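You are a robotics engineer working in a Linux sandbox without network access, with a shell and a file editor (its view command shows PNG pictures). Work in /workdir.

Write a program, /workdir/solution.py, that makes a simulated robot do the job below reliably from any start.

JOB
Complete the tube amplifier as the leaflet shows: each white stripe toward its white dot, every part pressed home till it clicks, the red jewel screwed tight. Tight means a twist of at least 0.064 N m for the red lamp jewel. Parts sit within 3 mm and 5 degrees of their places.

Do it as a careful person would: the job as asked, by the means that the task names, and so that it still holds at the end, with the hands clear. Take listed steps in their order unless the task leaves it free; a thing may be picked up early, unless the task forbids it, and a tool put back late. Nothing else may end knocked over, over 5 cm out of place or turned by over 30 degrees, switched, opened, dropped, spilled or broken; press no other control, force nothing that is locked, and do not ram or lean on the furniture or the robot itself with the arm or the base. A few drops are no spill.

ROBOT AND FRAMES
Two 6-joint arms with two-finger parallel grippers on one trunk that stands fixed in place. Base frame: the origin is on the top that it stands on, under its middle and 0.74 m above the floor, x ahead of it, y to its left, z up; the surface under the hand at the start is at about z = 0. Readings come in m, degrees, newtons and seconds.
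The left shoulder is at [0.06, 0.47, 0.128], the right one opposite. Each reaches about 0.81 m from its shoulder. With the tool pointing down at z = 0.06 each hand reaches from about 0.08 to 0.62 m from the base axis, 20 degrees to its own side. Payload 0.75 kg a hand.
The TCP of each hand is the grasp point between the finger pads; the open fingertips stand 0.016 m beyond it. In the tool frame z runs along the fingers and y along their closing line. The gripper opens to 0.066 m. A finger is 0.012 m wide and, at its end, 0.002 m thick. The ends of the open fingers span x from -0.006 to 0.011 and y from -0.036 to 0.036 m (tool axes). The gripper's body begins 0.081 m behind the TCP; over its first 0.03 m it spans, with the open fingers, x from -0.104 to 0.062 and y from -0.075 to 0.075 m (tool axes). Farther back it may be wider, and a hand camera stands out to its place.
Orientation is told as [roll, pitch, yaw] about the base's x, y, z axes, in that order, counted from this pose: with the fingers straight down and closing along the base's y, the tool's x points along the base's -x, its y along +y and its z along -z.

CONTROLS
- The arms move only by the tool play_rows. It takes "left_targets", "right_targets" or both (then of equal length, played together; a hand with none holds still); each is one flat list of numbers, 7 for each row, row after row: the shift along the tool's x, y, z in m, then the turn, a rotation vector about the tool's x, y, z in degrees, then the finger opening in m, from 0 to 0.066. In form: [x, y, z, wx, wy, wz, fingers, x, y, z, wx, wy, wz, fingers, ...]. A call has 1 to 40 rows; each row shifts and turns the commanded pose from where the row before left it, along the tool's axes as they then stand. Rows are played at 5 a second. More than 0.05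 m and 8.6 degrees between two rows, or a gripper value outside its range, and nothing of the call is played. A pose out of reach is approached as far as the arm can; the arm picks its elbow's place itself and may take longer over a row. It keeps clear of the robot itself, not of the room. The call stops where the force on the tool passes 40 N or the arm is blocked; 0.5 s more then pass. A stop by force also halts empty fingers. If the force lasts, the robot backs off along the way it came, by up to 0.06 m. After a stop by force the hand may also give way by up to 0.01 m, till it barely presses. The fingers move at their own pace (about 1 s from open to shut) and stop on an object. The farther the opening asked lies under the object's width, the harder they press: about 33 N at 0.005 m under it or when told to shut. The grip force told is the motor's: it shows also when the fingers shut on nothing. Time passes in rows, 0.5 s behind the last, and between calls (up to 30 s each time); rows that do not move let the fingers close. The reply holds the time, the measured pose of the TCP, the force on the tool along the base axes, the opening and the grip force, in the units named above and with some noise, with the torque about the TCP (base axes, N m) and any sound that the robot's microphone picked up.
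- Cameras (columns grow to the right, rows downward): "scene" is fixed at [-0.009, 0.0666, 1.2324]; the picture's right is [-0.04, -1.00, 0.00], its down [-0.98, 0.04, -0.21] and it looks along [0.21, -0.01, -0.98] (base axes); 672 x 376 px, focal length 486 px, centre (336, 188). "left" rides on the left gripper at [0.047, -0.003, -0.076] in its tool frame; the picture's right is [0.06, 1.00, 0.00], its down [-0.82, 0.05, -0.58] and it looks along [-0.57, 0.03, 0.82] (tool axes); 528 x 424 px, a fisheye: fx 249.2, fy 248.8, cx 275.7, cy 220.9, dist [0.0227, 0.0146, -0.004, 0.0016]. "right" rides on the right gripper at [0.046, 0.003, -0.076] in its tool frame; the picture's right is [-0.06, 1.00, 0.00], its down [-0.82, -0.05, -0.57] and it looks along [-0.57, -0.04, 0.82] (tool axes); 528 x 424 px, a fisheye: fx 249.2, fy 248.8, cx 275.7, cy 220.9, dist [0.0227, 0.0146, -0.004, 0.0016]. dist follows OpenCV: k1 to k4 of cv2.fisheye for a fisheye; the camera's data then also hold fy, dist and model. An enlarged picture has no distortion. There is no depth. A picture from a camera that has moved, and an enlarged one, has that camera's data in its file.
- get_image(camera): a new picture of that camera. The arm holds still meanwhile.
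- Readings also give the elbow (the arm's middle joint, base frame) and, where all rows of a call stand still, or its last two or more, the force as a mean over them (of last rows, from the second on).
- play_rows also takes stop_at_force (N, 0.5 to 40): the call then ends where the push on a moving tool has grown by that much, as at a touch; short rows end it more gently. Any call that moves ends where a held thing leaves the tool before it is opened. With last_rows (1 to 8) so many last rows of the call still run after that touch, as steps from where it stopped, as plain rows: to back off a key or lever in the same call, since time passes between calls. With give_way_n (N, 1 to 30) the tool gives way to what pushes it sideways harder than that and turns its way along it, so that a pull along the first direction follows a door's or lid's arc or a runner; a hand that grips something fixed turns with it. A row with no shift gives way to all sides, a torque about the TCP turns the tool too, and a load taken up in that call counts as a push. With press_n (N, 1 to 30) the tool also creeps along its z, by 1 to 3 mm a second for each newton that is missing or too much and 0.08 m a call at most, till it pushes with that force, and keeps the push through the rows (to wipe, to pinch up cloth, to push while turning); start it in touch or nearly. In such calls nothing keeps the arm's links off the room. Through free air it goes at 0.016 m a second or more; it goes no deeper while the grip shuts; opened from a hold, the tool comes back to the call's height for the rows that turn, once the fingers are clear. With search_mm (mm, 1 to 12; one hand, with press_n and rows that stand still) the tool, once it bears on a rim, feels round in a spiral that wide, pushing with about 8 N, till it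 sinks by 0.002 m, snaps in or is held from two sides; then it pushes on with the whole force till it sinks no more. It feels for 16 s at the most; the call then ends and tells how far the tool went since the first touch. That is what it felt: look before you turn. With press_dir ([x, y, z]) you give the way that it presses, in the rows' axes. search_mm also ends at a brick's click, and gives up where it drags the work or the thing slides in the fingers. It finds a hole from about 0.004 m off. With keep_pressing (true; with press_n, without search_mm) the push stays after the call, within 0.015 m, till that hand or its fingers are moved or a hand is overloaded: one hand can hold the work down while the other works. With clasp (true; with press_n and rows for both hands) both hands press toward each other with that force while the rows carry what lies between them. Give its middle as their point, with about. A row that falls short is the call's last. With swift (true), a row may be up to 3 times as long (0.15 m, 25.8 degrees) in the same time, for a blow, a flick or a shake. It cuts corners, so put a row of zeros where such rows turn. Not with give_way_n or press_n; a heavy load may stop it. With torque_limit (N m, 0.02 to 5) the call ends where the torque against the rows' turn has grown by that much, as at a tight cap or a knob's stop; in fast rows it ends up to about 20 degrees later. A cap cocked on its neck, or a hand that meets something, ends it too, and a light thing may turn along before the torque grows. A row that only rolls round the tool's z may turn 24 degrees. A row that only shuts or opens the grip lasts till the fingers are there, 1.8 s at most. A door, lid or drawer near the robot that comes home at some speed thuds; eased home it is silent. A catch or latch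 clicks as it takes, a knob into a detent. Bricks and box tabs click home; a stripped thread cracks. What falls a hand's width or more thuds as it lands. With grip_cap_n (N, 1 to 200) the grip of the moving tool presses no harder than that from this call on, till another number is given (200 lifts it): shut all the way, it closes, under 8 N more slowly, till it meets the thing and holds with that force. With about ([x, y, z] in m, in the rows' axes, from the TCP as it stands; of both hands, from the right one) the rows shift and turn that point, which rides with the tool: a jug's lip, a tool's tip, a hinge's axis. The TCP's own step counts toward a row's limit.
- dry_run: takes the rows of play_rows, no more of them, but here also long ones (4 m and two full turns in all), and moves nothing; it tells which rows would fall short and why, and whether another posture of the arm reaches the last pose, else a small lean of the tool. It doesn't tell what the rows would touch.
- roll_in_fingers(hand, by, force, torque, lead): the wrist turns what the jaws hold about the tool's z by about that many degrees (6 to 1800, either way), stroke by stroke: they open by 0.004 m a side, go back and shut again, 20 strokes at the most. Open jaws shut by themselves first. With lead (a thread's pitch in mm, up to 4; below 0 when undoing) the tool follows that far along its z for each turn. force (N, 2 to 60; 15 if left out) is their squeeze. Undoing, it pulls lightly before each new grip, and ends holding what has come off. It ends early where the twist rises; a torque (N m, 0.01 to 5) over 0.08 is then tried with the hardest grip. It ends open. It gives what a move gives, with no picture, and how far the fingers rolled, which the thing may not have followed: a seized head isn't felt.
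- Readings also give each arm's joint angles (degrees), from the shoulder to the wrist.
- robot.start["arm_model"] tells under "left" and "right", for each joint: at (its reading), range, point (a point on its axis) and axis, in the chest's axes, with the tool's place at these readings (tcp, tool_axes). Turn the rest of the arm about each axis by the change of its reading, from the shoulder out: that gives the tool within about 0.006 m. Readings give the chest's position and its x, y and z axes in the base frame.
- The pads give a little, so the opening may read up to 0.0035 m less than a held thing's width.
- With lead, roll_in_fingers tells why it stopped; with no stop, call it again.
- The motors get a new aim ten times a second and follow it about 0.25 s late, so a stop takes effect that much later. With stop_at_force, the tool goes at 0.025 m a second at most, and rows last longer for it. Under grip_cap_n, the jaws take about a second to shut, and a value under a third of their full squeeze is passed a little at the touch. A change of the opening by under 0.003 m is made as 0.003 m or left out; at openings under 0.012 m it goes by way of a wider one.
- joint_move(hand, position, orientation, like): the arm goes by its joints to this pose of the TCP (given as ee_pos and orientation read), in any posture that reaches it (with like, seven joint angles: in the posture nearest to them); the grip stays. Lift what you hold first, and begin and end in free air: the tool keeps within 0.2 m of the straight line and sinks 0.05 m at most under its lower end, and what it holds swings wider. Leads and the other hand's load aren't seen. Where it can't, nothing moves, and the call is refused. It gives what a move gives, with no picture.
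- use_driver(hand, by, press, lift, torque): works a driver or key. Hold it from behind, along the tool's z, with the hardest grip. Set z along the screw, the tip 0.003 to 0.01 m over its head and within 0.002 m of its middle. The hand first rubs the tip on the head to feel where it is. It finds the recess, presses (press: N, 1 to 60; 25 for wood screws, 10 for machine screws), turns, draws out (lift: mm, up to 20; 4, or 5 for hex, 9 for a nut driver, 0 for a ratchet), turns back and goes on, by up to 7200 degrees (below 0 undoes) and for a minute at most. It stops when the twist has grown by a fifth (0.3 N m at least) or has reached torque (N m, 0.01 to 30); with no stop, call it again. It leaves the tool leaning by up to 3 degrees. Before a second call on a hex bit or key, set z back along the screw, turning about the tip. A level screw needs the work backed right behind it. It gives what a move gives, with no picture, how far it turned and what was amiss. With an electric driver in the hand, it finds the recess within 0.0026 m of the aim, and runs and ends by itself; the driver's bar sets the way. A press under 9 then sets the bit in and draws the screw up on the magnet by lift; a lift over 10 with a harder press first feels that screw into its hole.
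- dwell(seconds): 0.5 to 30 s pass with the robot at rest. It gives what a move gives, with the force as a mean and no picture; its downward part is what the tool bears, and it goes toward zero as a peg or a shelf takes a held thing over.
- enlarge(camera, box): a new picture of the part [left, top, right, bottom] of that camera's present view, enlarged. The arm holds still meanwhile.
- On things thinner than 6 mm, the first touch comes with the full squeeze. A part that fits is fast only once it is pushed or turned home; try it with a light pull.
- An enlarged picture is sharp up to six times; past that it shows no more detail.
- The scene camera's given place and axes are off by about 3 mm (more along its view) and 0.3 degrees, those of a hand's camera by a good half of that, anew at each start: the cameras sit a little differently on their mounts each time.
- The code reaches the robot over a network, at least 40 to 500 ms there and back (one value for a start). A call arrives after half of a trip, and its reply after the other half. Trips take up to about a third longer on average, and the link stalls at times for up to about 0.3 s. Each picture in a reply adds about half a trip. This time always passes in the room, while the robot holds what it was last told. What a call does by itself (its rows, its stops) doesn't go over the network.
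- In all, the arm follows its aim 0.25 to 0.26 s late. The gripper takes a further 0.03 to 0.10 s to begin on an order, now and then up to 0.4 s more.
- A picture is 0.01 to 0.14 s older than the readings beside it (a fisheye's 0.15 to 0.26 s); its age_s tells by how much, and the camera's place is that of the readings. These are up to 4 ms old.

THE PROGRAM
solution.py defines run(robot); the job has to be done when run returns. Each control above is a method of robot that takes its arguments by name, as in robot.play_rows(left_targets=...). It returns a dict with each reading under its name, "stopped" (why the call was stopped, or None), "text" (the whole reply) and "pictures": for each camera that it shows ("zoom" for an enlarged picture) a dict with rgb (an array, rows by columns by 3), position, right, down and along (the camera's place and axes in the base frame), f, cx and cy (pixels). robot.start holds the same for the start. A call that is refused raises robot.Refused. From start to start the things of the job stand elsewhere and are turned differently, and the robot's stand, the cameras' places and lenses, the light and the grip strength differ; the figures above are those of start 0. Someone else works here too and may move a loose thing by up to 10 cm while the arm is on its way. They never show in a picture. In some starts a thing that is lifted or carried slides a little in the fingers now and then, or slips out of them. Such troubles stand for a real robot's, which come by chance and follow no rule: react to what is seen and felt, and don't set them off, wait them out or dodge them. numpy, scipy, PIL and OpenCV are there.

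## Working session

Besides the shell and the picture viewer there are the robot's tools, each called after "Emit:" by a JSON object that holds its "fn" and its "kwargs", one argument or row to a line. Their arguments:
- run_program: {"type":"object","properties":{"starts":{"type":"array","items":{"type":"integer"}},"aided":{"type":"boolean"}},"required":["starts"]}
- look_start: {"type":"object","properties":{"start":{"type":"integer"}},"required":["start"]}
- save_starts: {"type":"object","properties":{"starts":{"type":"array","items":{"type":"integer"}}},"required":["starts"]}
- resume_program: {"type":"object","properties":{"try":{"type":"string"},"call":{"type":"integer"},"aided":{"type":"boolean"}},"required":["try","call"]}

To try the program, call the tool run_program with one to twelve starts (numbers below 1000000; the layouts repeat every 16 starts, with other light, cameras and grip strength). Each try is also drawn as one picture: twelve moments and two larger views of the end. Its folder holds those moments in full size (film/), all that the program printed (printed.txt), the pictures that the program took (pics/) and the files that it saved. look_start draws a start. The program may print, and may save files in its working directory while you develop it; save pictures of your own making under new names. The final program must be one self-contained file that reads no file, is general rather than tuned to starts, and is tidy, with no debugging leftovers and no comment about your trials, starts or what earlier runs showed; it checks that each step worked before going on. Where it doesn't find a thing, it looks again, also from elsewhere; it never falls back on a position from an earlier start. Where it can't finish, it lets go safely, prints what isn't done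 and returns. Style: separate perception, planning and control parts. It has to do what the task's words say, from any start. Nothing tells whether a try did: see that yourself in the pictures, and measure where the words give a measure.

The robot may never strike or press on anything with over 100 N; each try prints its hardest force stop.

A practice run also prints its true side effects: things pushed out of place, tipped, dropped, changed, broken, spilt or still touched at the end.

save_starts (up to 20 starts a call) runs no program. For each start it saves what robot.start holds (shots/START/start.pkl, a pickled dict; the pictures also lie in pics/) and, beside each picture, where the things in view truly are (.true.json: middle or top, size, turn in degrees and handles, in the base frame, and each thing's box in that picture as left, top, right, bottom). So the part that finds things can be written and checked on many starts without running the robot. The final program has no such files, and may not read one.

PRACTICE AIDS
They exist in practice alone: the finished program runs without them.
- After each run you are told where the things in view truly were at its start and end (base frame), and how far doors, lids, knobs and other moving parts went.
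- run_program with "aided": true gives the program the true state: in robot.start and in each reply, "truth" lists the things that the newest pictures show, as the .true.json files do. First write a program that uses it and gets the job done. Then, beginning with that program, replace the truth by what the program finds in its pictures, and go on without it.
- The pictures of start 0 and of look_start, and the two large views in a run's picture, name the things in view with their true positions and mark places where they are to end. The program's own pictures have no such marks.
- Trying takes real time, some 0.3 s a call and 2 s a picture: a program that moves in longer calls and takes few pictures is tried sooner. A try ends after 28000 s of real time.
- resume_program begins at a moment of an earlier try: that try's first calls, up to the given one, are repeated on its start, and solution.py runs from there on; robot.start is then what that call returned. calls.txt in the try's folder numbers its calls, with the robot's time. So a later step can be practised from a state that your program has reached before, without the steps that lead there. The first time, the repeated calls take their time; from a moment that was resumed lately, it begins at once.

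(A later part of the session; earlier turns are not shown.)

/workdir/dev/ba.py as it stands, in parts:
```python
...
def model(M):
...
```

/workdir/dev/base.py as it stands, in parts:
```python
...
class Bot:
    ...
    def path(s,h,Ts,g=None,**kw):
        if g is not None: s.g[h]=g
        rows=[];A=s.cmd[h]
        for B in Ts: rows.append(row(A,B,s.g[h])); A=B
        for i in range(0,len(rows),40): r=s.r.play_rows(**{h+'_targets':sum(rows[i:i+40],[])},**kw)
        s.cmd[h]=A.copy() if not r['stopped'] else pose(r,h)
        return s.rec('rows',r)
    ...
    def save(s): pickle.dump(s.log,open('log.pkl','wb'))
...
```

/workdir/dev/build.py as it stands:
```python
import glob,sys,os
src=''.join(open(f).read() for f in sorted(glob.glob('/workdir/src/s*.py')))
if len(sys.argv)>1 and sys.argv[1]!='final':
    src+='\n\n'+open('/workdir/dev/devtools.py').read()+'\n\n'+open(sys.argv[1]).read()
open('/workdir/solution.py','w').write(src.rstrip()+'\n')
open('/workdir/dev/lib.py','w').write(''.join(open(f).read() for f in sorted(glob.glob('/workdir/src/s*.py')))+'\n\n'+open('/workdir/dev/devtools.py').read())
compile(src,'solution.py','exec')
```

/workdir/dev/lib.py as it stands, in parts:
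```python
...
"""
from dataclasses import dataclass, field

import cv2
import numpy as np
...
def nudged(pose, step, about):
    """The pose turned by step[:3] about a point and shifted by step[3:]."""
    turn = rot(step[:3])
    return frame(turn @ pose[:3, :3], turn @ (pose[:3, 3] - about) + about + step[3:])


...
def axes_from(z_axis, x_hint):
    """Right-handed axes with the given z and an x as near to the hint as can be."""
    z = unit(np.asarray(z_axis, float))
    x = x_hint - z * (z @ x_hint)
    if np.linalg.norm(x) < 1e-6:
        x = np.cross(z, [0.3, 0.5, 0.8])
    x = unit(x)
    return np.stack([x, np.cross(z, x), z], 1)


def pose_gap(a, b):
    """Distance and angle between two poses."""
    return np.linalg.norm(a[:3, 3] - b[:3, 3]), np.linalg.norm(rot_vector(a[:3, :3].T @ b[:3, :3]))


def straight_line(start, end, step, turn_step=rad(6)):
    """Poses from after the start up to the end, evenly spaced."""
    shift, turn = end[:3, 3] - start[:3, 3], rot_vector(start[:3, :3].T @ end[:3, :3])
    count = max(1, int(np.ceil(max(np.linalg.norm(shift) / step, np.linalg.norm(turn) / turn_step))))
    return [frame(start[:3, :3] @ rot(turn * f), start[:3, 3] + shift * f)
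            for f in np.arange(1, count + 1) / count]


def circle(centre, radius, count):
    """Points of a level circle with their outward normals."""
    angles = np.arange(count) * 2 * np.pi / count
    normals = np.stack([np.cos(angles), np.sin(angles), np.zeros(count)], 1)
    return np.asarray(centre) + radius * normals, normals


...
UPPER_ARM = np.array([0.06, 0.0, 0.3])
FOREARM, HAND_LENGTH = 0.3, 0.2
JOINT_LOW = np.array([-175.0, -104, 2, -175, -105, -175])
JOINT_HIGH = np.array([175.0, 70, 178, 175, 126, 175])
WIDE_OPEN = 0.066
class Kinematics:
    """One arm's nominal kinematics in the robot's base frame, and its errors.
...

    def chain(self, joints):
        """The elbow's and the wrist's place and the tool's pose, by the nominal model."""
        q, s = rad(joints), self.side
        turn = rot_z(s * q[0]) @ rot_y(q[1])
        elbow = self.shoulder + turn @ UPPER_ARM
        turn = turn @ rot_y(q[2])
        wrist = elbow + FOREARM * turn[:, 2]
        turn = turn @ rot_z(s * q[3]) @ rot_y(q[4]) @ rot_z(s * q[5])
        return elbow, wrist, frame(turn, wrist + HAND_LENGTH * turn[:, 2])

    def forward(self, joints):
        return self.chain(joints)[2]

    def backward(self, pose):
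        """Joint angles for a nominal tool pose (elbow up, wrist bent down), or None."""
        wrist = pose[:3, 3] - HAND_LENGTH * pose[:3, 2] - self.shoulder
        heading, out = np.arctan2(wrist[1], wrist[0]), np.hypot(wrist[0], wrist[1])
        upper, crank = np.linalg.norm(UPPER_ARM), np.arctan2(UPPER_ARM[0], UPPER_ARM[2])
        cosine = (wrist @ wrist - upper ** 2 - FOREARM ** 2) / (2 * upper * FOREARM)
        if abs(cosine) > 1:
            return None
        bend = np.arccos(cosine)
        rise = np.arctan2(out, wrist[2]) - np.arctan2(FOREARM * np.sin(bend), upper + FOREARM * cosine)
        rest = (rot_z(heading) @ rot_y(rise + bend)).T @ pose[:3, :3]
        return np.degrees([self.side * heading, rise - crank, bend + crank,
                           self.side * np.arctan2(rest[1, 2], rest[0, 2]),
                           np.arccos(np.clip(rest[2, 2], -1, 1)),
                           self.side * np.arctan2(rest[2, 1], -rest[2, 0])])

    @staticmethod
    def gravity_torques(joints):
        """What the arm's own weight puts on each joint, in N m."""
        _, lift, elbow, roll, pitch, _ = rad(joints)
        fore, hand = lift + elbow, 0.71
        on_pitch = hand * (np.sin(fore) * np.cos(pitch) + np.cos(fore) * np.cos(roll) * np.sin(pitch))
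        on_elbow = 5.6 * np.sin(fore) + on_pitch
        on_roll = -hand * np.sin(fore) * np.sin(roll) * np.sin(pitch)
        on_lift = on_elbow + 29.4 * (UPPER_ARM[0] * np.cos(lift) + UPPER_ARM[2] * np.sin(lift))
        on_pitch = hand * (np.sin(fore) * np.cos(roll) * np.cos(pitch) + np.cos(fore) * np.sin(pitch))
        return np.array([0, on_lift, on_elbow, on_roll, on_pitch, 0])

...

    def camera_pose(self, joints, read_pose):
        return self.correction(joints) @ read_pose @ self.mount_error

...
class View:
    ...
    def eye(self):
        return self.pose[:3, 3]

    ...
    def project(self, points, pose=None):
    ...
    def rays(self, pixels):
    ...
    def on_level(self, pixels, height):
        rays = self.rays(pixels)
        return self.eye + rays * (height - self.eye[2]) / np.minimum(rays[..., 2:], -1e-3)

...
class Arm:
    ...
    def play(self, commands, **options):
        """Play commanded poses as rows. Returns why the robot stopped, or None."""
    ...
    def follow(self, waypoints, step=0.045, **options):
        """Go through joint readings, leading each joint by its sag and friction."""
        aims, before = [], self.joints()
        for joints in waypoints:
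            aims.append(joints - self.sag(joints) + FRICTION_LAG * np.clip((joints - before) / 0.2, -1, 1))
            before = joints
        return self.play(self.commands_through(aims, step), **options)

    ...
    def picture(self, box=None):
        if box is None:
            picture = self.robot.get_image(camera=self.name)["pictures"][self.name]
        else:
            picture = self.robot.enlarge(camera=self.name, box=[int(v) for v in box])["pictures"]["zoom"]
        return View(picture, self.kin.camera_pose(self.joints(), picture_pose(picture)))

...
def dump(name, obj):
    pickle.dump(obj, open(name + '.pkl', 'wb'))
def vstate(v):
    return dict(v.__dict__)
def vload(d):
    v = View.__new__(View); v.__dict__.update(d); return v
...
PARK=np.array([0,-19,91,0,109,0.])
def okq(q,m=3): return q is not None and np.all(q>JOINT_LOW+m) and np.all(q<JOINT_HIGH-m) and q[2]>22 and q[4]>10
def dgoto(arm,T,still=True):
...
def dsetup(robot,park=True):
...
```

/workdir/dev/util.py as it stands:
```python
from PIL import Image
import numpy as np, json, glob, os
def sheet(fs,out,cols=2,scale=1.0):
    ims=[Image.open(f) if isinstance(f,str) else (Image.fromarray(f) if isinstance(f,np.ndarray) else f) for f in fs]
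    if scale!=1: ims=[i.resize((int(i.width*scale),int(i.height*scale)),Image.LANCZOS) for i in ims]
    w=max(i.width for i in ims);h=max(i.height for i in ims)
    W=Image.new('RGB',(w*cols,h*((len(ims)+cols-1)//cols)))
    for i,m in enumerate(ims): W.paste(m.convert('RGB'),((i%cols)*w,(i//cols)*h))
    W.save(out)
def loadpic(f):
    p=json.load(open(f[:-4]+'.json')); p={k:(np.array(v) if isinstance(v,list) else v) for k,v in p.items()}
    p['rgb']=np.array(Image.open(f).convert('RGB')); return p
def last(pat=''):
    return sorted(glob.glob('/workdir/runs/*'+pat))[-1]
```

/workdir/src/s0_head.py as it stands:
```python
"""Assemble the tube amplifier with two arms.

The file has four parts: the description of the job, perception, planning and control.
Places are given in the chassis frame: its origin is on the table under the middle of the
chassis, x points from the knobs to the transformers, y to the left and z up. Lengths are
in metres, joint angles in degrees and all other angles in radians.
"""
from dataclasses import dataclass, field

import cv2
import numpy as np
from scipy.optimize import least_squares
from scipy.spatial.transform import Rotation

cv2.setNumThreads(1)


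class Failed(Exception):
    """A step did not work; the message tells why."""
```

View /workdir/pics/a.png

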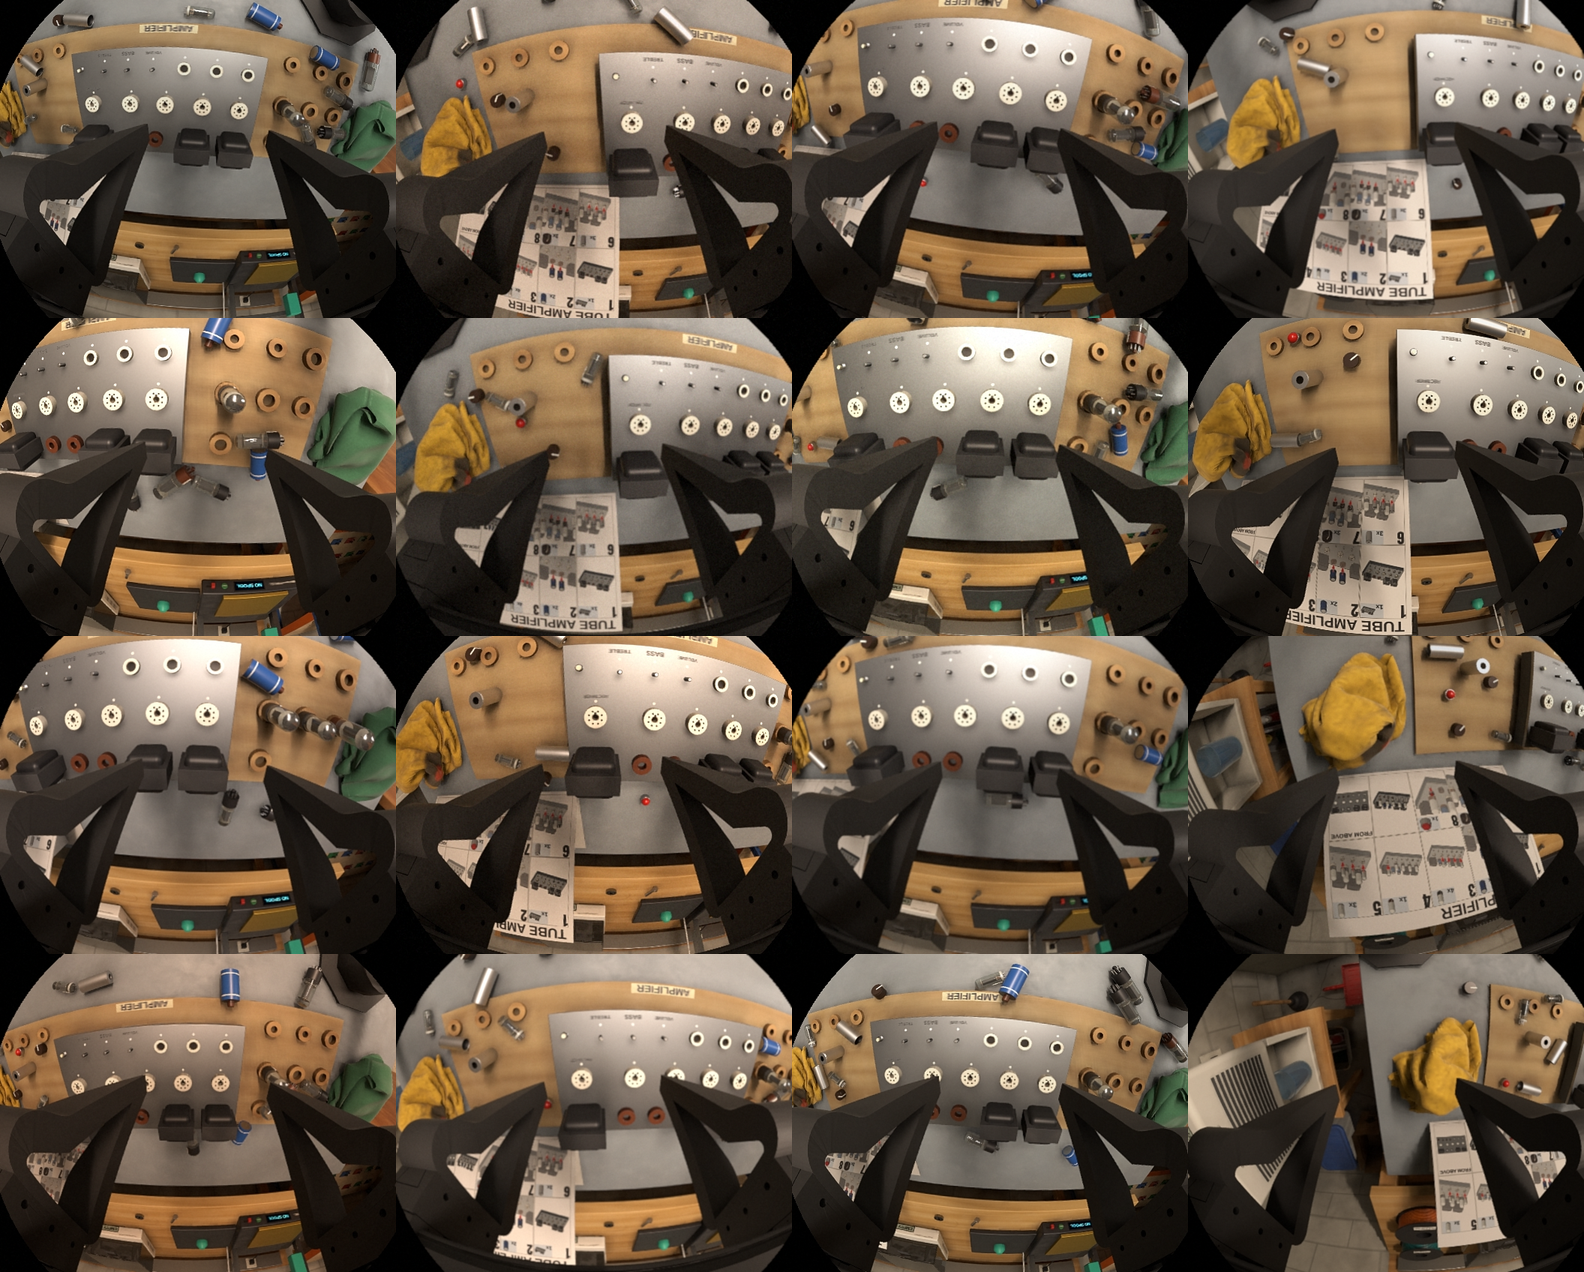

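```bash
cd /workdir; python3 - <<'E'
import sys,json; sys.path.insert(0,'dev')
from util import *
import cv2
im=np.full((800,1600,3),255,np.uint8)
print(open('shots/3/pics/000_scene.true.json').read()[:900])
names=set()
for s in range(16):
    T={}
    for f in glob.glob(f'shots/{s}/pics/*.true.json'):
        d=json.load(open(f)); d=d if isinstance(d,list) else d.get('things',d)
        for x in d: T[(x['name'],tuple(x['centre']))]=x
    C=[x for x in T.values() if 'chassis' in x['name']][0]['centre']
    for x in T.values():
        names.add(x['name']); c=x['centre']
        col={'small tube':(0,150,0),'blue capacitor':(0,0,255),'black power tube':(0,0,0),'brown rectifier tube':(150,70,0),'tube shield':(150,150,150),'pointer knob':(200,0,200)}.get(x['name'],(255,0,0))
        cv2.circle(im,(int(800-c[1]*1000),int(700-c[0]*1000)),5,col,-1)
    print(s,C[1],len(T),end='; ')
for y in range(-7,8): cv2.putText(im,str(y/10),(int(790-y*100),790),0,.4,(0,0,0))
for x in range(0,8): cv2.putText(im,str(x/10),(0,700-x*100),0,.4,(0,0,0))
for y in (.47,-.47): cv2.circle(im,(int(800-y*1000),640),60,(0,0,0),1)
Image.fromarray(im).save('pics/a.png'); print(names)
E
```

```text
{"time_s": 0.0, "things": [{"name": "amplifier chassis", "centre": [0.347, -0.07, 0.069], "size": [0.36, 0.21, 0.12], "yaw": -90.0, "tilt": 0, "foot_top_z": [0.009, 0.129], "box": [239, 122, 378, 214]}, {"name": "small tube", "centre": [0.165, -0.194, 0.01], "size": [0.021, 0.021, 0.057], "yaw": 64.0, "tilt": 90, "foot_top_z": [-0.004, 0.024], "box": [352, 226, 364, 247]}, {"name": "small tube", "centre": [0.457, -0.434, 0.019], "size": [0.021, 0.021, 0.057], "yaw": -95.0, "tilt": 90, "foot_top_z": [0.007, 0.032]}, {"name": "small tube", "centre": [0.209, -0.533, 0.01], "size": [0.021, 0.021, 0.057], "yaw": 43.0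, "tilt": 90, "foot_top_z": [0.0, 0.021], "box": [472, 204, 489, 221]}, {"name": "blue capacitor", "centre": [0.197, 0.17, 0.025], "size": [0.032, 0.032, 0.067], "yaw": 57.0, "tilt": 90, "foot_top_z": [0.006, 0.044], "box": [209, 218, 231, 244]}, {"name": "blue capacitor", "centre
0 0.13 16; 1 0.13 16; 2 0.03 16; 3 -0.07 16; 4 0.13 16; 5 0.03 16; 6 0.031 16; 7 0.13 16; 8 -0.07 16; 9 0.03 16; 10 -0.02 16; 11 0.03 16; 12 0.03 16; 13 0.08 16; 14 0.03 16; 15 0.13 16; {'brown rectifier tube', 'pointer knob', 'black power tube', 'blue capacitor', 'small tube', 'amplifier chassis', 'tube shield'}
```

View /workdir/pics/a.png

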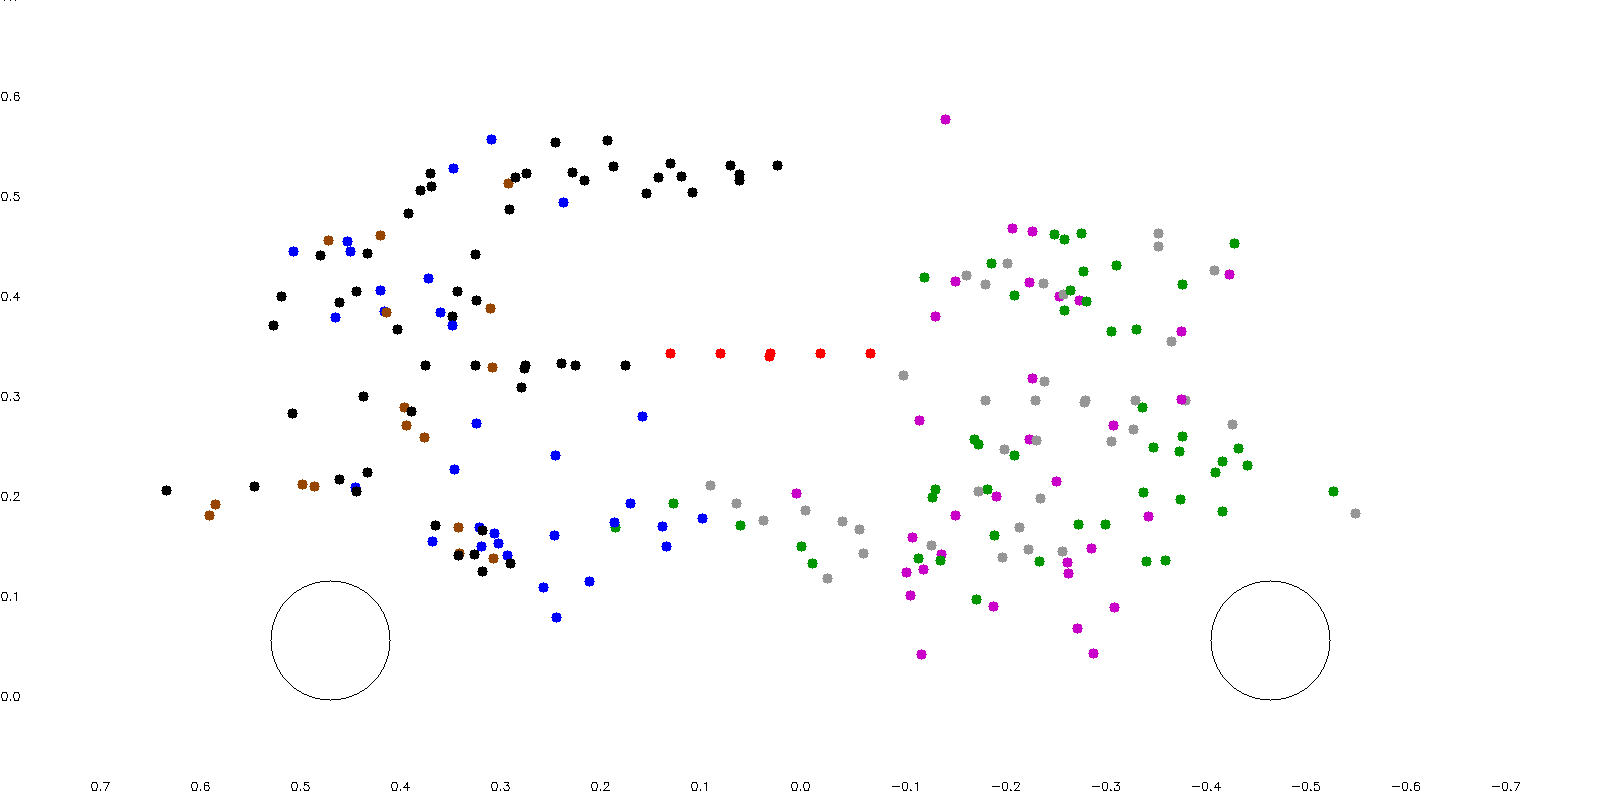

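```bash
cd /workdir; python3 - <<'E'
import sys; sys.path.insert(0,'dev')
from lib import *
from util import *
V=pickle.load(open('runs/007_start4/views.pkl','rb'))
print(type(V),len(V),type(V[0]), [type(x) for x in V[0]] if isinstance(V[0],tuple) else V[0].keys())
E
cat dev/e1.py | tail -25
```

```text
<class 'list'> 32 <class 'dict'> dict_keys(['rgb', 'focal', 'centre', 'fisheye', 'pose', 'read_pose', 'size'])
def run(robot):
    arms={n:Arm(robot,n) for n in SIDES}
    for a in arms.values():
        a.anchor(); a.follow([np.array([0,-19,91,0,109,0.])])
    V=[]
    for a in arms.values():
        calibrate(a); s=a.kin.side
        for x,y in ((-0.2,0.1),(-0.2,0.27),(-0.15,0.45),(0.0,0.45),(0,0.28),(0.12,0.42),(0.12,0.25),(0.12,0.1)):
            for tilt in (0,-10,-20,-30,-40):
                R=rot_z(rad(s*(40 if y<0.3 else 0)))@rot_y(rad(tilt))@TOOL_DOWN
                T=frame(R,np.array([x,-s*y,0])-R@[0.04,0,1]*0.33-R@[0.047,0,-0.076]); q=a.kin.joints_for(T)
                if q is not None and q[2]>25 and q[4]<122: break
            else: print('no view',x,y); continue
            a.follow([q]); a.play([a.command])
            V.append(vstate(a.picture())); V.append(vstate(a.picture([176,0,376,200])))
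        # small-step behaviour
        rng=np.random.default_rng(0); L=[]
        T=frame(rot_z(rad(s*50))@rot_y(rad(-15))@TOOL_DOWN,[-0.03,-s*0.08,0.2]); a.follow([a.kin.joints_for(T)])
        for i in range(30):
            G=nudged(T,np.r_[rng.normal(size=3)*0.01,rng.normal(size=3)*0.002],T[:3,3]) if i%3==0 else G
            a.follow([a.kin.joints_for(G)]); P=a.pose()
            L.append((a.kin.backward(a.command),a.kin.backward(a.read_pose()),a.joints(),a.kin.joints_for(G),(P[:3,3]-G[:3,3])*1000,np.degrees(pose_gap(P,G)[1])))
        dump('steps_'+a.name,L)
        a.follow([np.array([0,-19,91,0,109,0.])])
    dump('views',V); dump('kin',{n:a.kin.errors for n,a in arms.items()})
```

```bash
cd /workdir; python3 - <<'E'
import sys; sys.path.insert(0,'dev')
from lib import *
from util import *
ims=[]
for s in (4,3):
    V=[vload(v) for v in pickle.load(open(f'runs/007_start{s}/views.pkl','rb'))]
    for i in (24,26,28) :
        print(s,i,V[i].eye); im=V[i].rgb.copy()
        ims.append(im)
sheet(ims,'pics/a.png',3)
E
```

```text
4 24 [ 0.0058 -0.2667  0.3297]
4 26 [ 0.1364 -0.4176  0.3303]
4 28 [ 0.0407 -0.3074  0.3142]
3 24 [ 0.0093 -0.2707  0.3283]
3 26 [ 0.1299 -0.4178  0.3319]
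3 28 [ 0.127  -0.2375  0.3354]
```

View /workdir/pics/a.png

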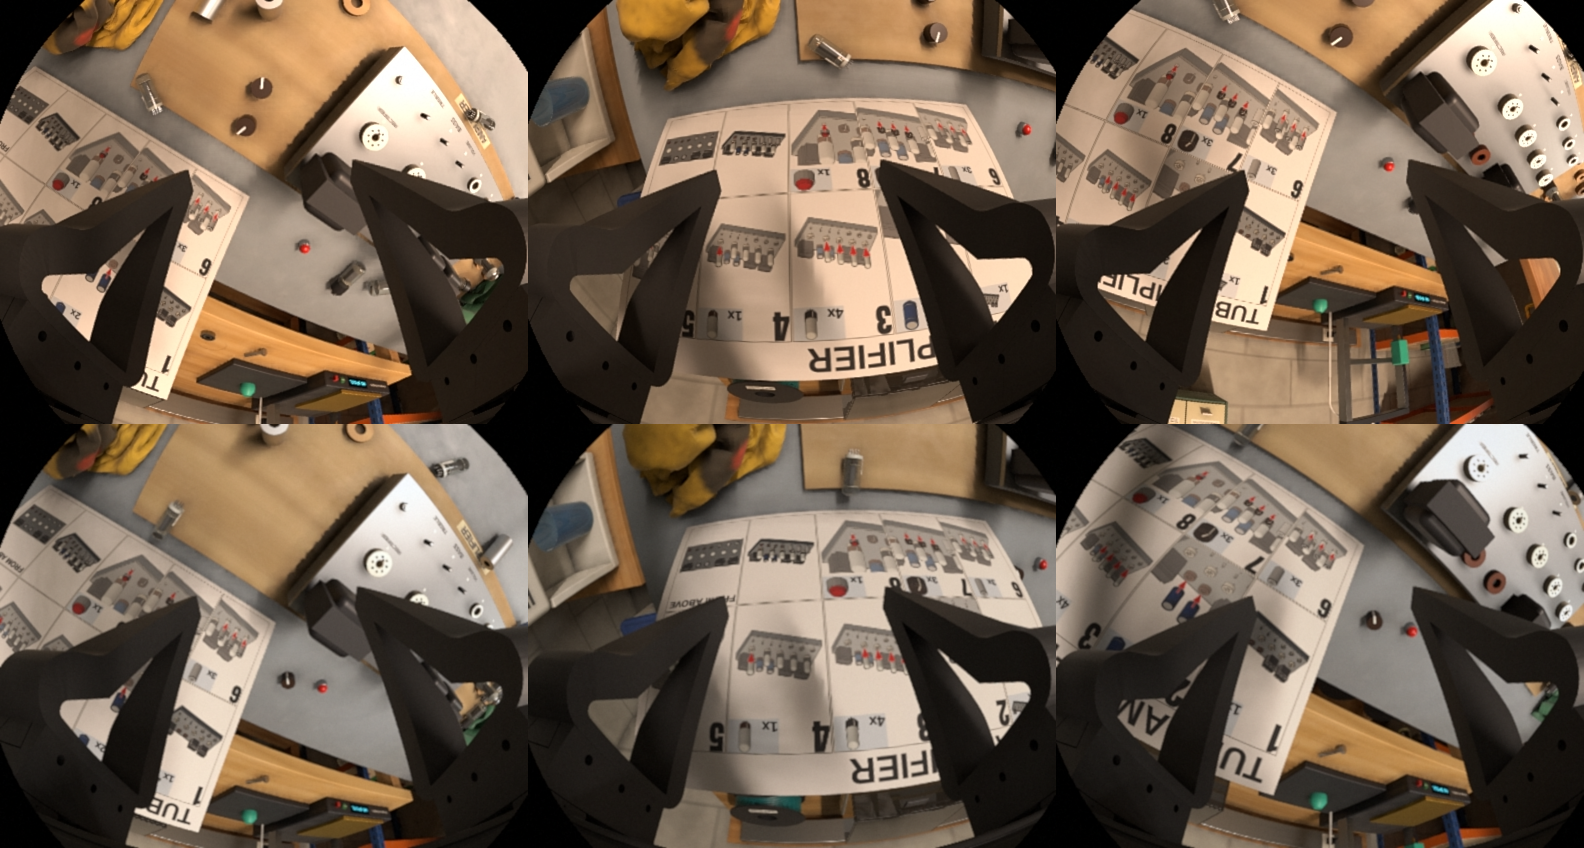

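```bash
cd /workdir; python3 - <<'E'
import sys; sys.path.insert(0,'dev')
from lib import *
from util import *
V={s:[vload(v) for v in pickle.load(open(f'runs/007_start{s}/views.pkl','rb'))] for s in (4,3)}
def tri(obs):
    A=np.zeros((3,3));b=np.zeros(3)
    for v,p in obs:
        d=v.rays(np.array(p,float)); M=np.eye(3)-np.outer(d,d); A+=M;b+=M@v.eye
    x=np.linalg.solve(A,b); return x,[np.round(v.project(x)-p,1) for v,p in obs]
print('bottom-left',tri([(V[4][24],(249,196)),(V[4][26],(965-528,104)),(V[4][28],(1336-1056,112)),(V[3][24],(274,622-424)),(V[3][28],(1363-1056,543-424))]))
print('top-left',tri([(V[4][24],(166,399)),(V[4][28],(1268-1056,331)),(V[3][24],(194,832-424)),(V[3][28],(1282-1056,797-424))]))
print('bottom-right',V[4][26].on_level(np.array([668-528,120.]),0.0), V[3][26].on_level(np.array([684-528,531-424.]),0.0))
E
```

```text
bottom-left (array([ 0.1704, -0.1751, -0.0004]), [array([ 9.8, -0.4]), array([ 6.1, -4. ]), array([10.3, -0.9]), array([-12.7,  -0.3]), array([-15.4,   1.8])])
top-left (array([ 0.2436, -0.1986,  0.2828]), [array([9.2, 4.3]), array([22.2,  6.4]), array([-14.3,  -0.2]), array([-29.8, -21.9])])
bottom-right [ 0.1806 -0.6106  0.    ] [ 0.1622 -0.5867  0.    ]
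```

```bash
cd /workdir; python3 - <<'E'
import sys; sys.path.insert(0,'dev')
from lib import *
from util import *
V={s:[vload(v) for v in pickle.load(open(f'runs/007_start{s}/views.pkl','rb'))] for s in (4,3)}
def tri(obs):
    A=np.zeros((3,3));b=np.zeros(3)
    for v,p in obs:
        d=v.rays(np.array(p,float)); M=np.eye(3)-np.outer(d,d); A+=M;b+=M@v.eye
    x=np.linalg.solve(A,b); return x,[np.round(v.project(x)-p,1) for v,p in obs]
print('bottom-left',tri([(V[4][24],(249,196)),(V[4][26],(965-528,104)),(V[4][28],(1336-1056,112))]),tri([(V[3][24],(274,622-424)),(V[3][28],(1363-1056,543-424))]))
print('top-left',tri([(V[4][24],(166,399)),(V[4][28],(1268-1056,331))]),tri([(V[3][24],(194,832-424)),(V[3][28],(1282-1056,797-424))]))
ims=[]
for s in (4,3):
  for i in (26,):
    xs=np.arange(0.35,-0.35,-0.001); ys=np.arange(0.1,-0.9,-0.001)
    P=np.stack([*np.meshgrid(xs,ys,indexing='ij'),np.zeros((len(xs),len(ys)))],-1)
E
```

```text
bottom-left (array([ 0.1774, -0.1881,  0.0047]), [array([-0.1,  0. ]), array([0.3, 0.4]), array([ 0.1, -0.5])]) (array([ 0.1548, -0.1626,  0.0094]), [array([0., 0.]), array([-0., -0.])])
top-left (array([ 0.3139, -0.1902,  0.2674]), [array([-0.1,  0.2]), array([ 0.1, -0.3])]) (array([ 0.2729, -0.1706,  0.2756]), [array([3.4, 3.1]), array([-5.5, -4.8])])
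```

```bash
cd /workdir
cat > src/s1_geometry.py <<'E'
# ======================================================================================
# Geometry. Poses are 4 x 4 matrices; most helpers also take whole stacks of them.
# ======================================================================================

X_AXIS, Y_AXIS, UP = np.eye(3)
TOOL_DOWN = np.diag([-1.0, 1.0, -1.0])
MM = 0.001
rad = np.radians


def rot_about(axis, angle):
    i, j = (axis + 1) % 3, (axis + 2) % 3
    turn = np.zeros((*np.shape(angle), 3, 3))
    turn[..., axis, axis] = 1
    turn[..., i, i] = turn[..., j, j] = np.cos(angle)
    turn[..., j, i] = np.sin(angle)
    turn[..., i, j] = -turn[..., j, i]
    return turn


rot_x, rot_y, rot_z = (partial(rot_about, axis) for axis in range(3))


def rot(vector):
    return Rotation.from_rotvec(np.array(vector, float)).as_matrix()


def rot_vector(matrix):
    return Rotation.from_matrix(matrix).as_rotvec()


def turned(rotation, vector):
    return (rotation @ np.asarray(vector, float)[..., None])[..., 0]


def frame(rotation=np.eye(3), position=(0, 0, 0)):
    position = np.asarray(position, float)
    pose = np.zeros((*np.broadcast_shapes(rotation.shape[:-2], position.shape[:-1]), 4, 4))
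    pose[..., :3, :3], pose[..., :3, 3], pose[..., 3, 3] = rotation, position, 1
    return pose


def place(pose):
    return pose[..., :3, 3]


def axes(pose):
    return pose[..., :3, :3]


def pointing(pose):
    return pose[..., :3, 2]


def inverse(pose):
    back = np.swapaxes(axes(pose), -1, -2)
    return frame(back, -turned(back, place(pose)))


def transform(pose, points):
    """One point or a list of points, carried by one pose or by each of a stack."""
    points = np.asarray(points, float)
    if points.ndim == 1:
        return axes(pose) @ points + place(pose)
    return points @ np.swapaxes(axes(pose), -1, -2) + place(pose)[..., None, :]


def shifted(pose, shift):
    return frame(axes(pose), place(pose) + shift)


def backed_off(pose, distance):
    return shifted(pose, -distance * pointing(pose))


def nudged(pose, step, about):
    """The pose turned by step[:3] about a point and shifted by step[3:]."""
    turn = rot(step[:3])
    return frame(turn @ axes(pose), turn @ (place(pose) - about) + about + step[3:])


def length(vector):
    return np.linalg.norm(vector, axis=-1)


def dot(a, b):
    return np.sum(a * b, -1)


def unit(vector):
    return vector / (length(vector)[..., None] + 1e-12)


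def wrap(angle):
    return (angle + np.pi) % (2 * np.pi) - np.pi


def angle_between(a, b):
    return np.arccos(np.clip(dot(unit(a), unit(b)), -1, 1))


def axes_from(z_axis, x_hint):
    """Right-handed axes with the given z and an x as near to the hint as can be."""
    z = unit(np.asarray(z_axis, float))
    y = unit(np.cross(z, x_hint + np.array([1e-6, 2e-6, 3e-6])))
    return np.stack([np.cross(y, z), y, np.broadcast_to(z, y.shape)], -1)


def pose_gap(a, b):
    """Distance and angle between two poses."""
    cosine = (np.sum(axes(a) * axes(b), (-1, -2)) - 1) / 2
    return length(place(a) - place(b)), np.arccos(np.clip(cosine, -1, 1))


def straight_line(start, end, step, turn_step=rad(6)):
    """Poses from after the start up to the end, evenly spaced."""
    shift, turn = place(end) - place(start), rot_vector(axes(start).T @ axes(end))
    count = max(1, int(np.ceil(max(length(shift) / step, length(turn) / turn_step))))
    share = np.arange(1, count + 1)[:, None] / count
    return frame(axes(start) @ rot(turn * share), place(start) + shift * share)


def level_directions(angles):
    return np.stack([np.cos(angles), np.sin(angles), np.zeros(np.shape(angles))], -1)


def circle(centre, radius, count):
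    """Points of a level circle with their outward normals."""
    normals = level_directions(np.arange(count) * 2 * np.pi / count)
    return np.asarray(centre) + radius * normals, normals


def grid(*values):
    """Every combination of the given values, one in each row."""
    return np.stack(np.meshgrid(*values, indexing="ij"), -1).reshape(-1, len(values))


E
python3 - <<'E'
s=open('/workdir/src/s0_head.py').read()
s=s.replace("from dataclasses import dataclass, field\n","from dataclasses import dataclass, field\nfrom functools import partial\n")
open('/workdir/src/s0_head.py','w').write(s)
s=open('/workdir/src/s3_kinematics.py').read()
a=s.index('    def chain(self'); b=s.index('    def camera_pose(self')
s=s[:a]+'''    def chain(self, joints):
        """The elbow's and the wrist's place and the tool's pose, by the nominal model."""
        q, s = np.moveaxis(rad(joints), -1, 0), self.side
        turn = rot_z(s * q[0]) @ rot_y(q[1])
        elbow = self.shoulder + turn @ UPPER_ARM
        turn = turn @ rot_y(q[2])
        wrist = elbow + FOREARM * turn[..., 2]
        turn = turn @ rot_z(s * q[3]) @ rot_y(q[4]) @ rot_z(s * q[5])
        return elbow, wrist, frame(turn, wrist + HAND_LENGTH * turn[..., 2])

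    def forward(self, joints):
        return self.chain(joints)[2]

    def backward(self, pose):
        """Joint angles for a nominal tool pose, elbow up. Out of reach, the arm is stretched."""
        x, y, z = np.moveaxis(place(pose) - HAND_LENGTH * pointing(pose) - self.shoulder, -1, 0)
        heading, out = np.arctan2(y, x), np.hypot(x, y)
        upper, crank = length(UPPER_ARM), np.arctan2(UPPER_ARM[0], UPPER_ARM[2])
        cosine = np.clip((out ** 2 + z ** 2 - upper ** 2 - FOREARM ** 2) / (2 * upper * FOREARM), -1, 1)
        bend = np.arccos(cosine)
        rise = np.arctan2(out, z) - np.arctan2(FOREARM * np.sin(bend), upper + FOREARM * cosine)
        rest = np.swapaxes(rot_z(heading) @ rot_y(rise + bend), -1, -2) @ axes(pose)
        return np.degrees(np.stack([self.side * heading, rise - crank, bend + crank,
                                    self.side * np.arctan2(rest[..., 1, 2], rest[..., 0, 2]),
                                    np.arccos(np.clip(rest[..., 2, 2], -1, 1)),
                                    self.side * np.arctan2(rest[..., 2, 1], -rest[..., 2, 0])], -1))

    @staticmethod
    def gravity_torques(joints):
        """What the arm's own weight puts on each joint, in N m."""
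        _, lift, elbow, roll, pitch, _ = np.moveaxis(rad(joints), -1, 0)
        fore, hand = lift + elbow, 0.71
        on_pitch = hand * (np.sin(fore) * np.cos(roll) * np.cos(pitch) + np.cos(fore) * np.sin(pitch))
        on_roll = -hand * np.sin(fore) * np.sin(roll) * np.sin(pitch)
        on_elbow = 5.6 * np.sin(fore) + hand * (np.sin(fore) * np.cos(pitch)
                                                + np.cos(fore) * np.cos(roll) * np.sin(pitch))
        on_lift = on_elbow + 29.4 * (UPPER_ARM[0] * np.cos(lift) + UPPER_ARM[2] * np.sin(lift))
        return np.stack([0 * lift, on_lift, on_elbow, on_roll, on_pitch, 0 * lift], -1)

    def joint_errors(self, joints):
        give = np.zeros(6)
        give[[1, 2, 4]] = self.errors[6:9]
        return self.errors[:6] + give * self.gravity_torques(joints)

    def true_chain(self, joints):
        """Like chain, but where the links truly are in the chassis frame."""
        elbow, wrist, tool = self.chain(joints + self.joint_errors(joints))
        return transform(self.foot, elbow), transform(self.foot, wrist), self.foot @ tool

    def true_pose(self, joints):
        return self.true_chain(joints)[2]

    def correction(self, joints):
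        """What turns a pose that was read at these joint angles into the true one."""
        return self.true_pose(joints) @ inverse(self.forward(joints))

    def joints_for(self, pose):
        """The joint readings at which the tool truly has this pose."""
        true = self.backward(inverse(self.foot) @ pose)
        return true - self.joint_errors(true - self.errors[:6])

    def room(self, joints):
        """How many degrees the nearest joint is from a limit or a singular posture."""
        worst = np.inf
        for angles in (joints, joints + self.errors[:6]):
            worst = np.minimum(worst, np.minimum(angles - JOINT_LOW, JOINT_HIGH - angles).min(-1))
        return worst

'''+s[b:]
s=s.replace("JOINT_LOW = np.array([-175.0, -104, 2, -175, -105, -175])","JOINT_LOW = np.array([-120.0, -100, 22, -170, 12, -173])").replace("JOINT_HIGH = np.array([175.0, 70, 178, 175, 126, 175])","JOINT_HIGH = np.array([150.0, 69, 176, 170, 124, 173])")
open('/workdir/src/s3_kinematics.py','w').write(s)
s=open('/workdir/dev/devtools.py').read()
s=s.replace("def okq(q,m=3): return q is not None and np.all(q>JOINT_LOW+m) and np.all(q<JOINT_HIGH-m) and q[2]>22 and q[4]>10","def okq(q,m=0): return np.all(q>JOINT_LOW+m) and np.all(q<JOINT_HIGH-m)")
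open('/workdir/dev/devtools.py','w').write(s)
E
python3 - <<'E'
import pickle
s=pickle.load(open('/workdir/shots/4/start.pkl','rb'))
print(s['arm_model']['left'].keys()); print(s['arm_model']['left']['range'])
E
cat > dev/e6.py <<'E'
def stations(arm):
    out=[]
    for radius,tilt,flip,headings in ((0.18,0,0,(-50,25,95)),(0.31,0,0,(88,55,15,-25)),(0.41,3,0,(-5,22,50,76)),(0.54,20,1,(68,47,26))):
        for h in headings:
            H=rot_z(arm.kin.side*rad(h)); R=H@rot_y(-rad(tilt))@rot_z(arm.kin.side*rad(168*flip))@TOOL_DOWN
            eye=transform(arm.kin.foot,arm.kin.shoulder)*[1,1,0]+H@[radius,0,0.35]
            out.append(frame(R,eye-R@place(arm.kin.mount)))
    return out
def run(robot):
    arms=dsetup(robot); V=[]
    for a in arms.values():
        for T in stations(a):
            q=a.kin.joints_for(T)
            if a.kin.room(q)<0: print('skip',a.name,q); continue
            a.follow([q]); a.play([a.command])
            A=a.picture(); Z=[a.picture([106,0,276,170]),a.picture([276,0,446,170])]
            a.play([a.command@frame(np.eye(3),[0,0.035,0])]*2)
            V.append((a.name,vstate(A),vstate(a.picture()),[vstate(z) for z in Z]))
        a.follow([PARK])
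    dump('survey',V)
E
python3 dev/build.py dev/e6.py; python3 - <<'E'
import sys; sys.path.insert(0,'/workdir/dev')
from lib import *
exec(open('/workdir/dev/e6.py').read())
class A: pass
a=A(); a.kin=Kinematics('right',[0.06,-0.47,0.128],frame(np.eye(3),[0.047,0,-0.076]),(0.347,0.03))
for T in stations(a): q=a.kin.joints_for(T); print(q.round(),a.kin.room(q).round(),place(T),pose_gap(a.kin.true_pose(q),T))
E
```

```text
dict_keys(['at', 'range', 'point', 'axis', 'slides', 'tcp', 'tool_axes'])
[[-175.0, 175.0], [-104.0, 70.0], [0.0, 0.0], [2.0, 178.0], [-175.0, 175.0], [-105.0, 126.0], [-175.0, 175.0]]
[-50. -24. 105.   0.  99.   0.] 25.0 [-0.1411 -0.6739  0.274 ] (np.float64(5.551115123125783e-17), np.float64(0.0))
[ 25. -24. 105.   0.  99.   0.] 25.0 [-0.0813 -0.4041  0.274 ] (np.float64(5.721958498152797e-17), np.float64(0.0))
[ 95. -24. 105.   0.  99.   0.] 25.0 [-0.3068 -0.2739  0.274 ] (np.float64(9.614813431917819e-17), np.float64(0.0))
[88.  0. 81.  0. 99. -0.] 25.0 [-0.2745 -0.1432  0.274 ] (np.float64(6.206335383118183e-17), np.float64(0.0))
[55.  0. 81.  0. 99. -0.] 25.0 [-0.0822 -0.2076  0.274 ] (np.float64(6.206335383118183e-17), np.float64(0.0))
[15.  0. 81.  0. 99. -0.] 25.0 [ 0.0578 -0.4076  0.274 ] (np.float64(8.326672684688674e-17), np.float64(0.0))
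[-25.   0.  81.   0.  99.  -0.] 25.0 [ 0.0366 -0.6509  0.274 ] (np.float64(5.721958498152797e-17), np.float64(0.0))
[ -5.  21.  51.   0. 105.   0.] 19.0 [ 0.1722 -0.5402  0.2766] (np.float64(5.551115123125783e-17), np.float64(0.0))
[ 22.  21.  51.   0. 105.  -0.] 19.0 [ 0.1404 -0.3273  0.2766] (np.float64(1.1102230246251565e-16), np.float64(0.0))
[ 50.  21.  51.  -0. 105.   0.] 19.0 [ 0.0093 -0.1469  0.2766] (np.float64(1.2888423398670571e-16), np.float64(0.0))
[ 76.  21.  51.   0. 105.  -0.] 19.0 [-0.1755 -0.0528  0.2766] (np.float64(1.1188630228279524e-16), np.float64(0.0))
[  69.   20.   57.   -0.   82. -167.] 6.0 [-0.1002 -0.0116  0.2629] (np.float64(6.938893903907228e-17), np.float64(2.1073424255447017e-08))
[  48.   20.   57.   -0.   82. -167.] 6.0 [ 0.0624 -0.111   0.2629] (np.float64(1.1188630228279524e-16), np.float64(0.0))
[  27.   20.   57.   -0.   82. -167.] 6.0 [ 0.1786 -0.262   0.2629] (np.float64(5.551115123125783e-17), np.float64(0.0))
```

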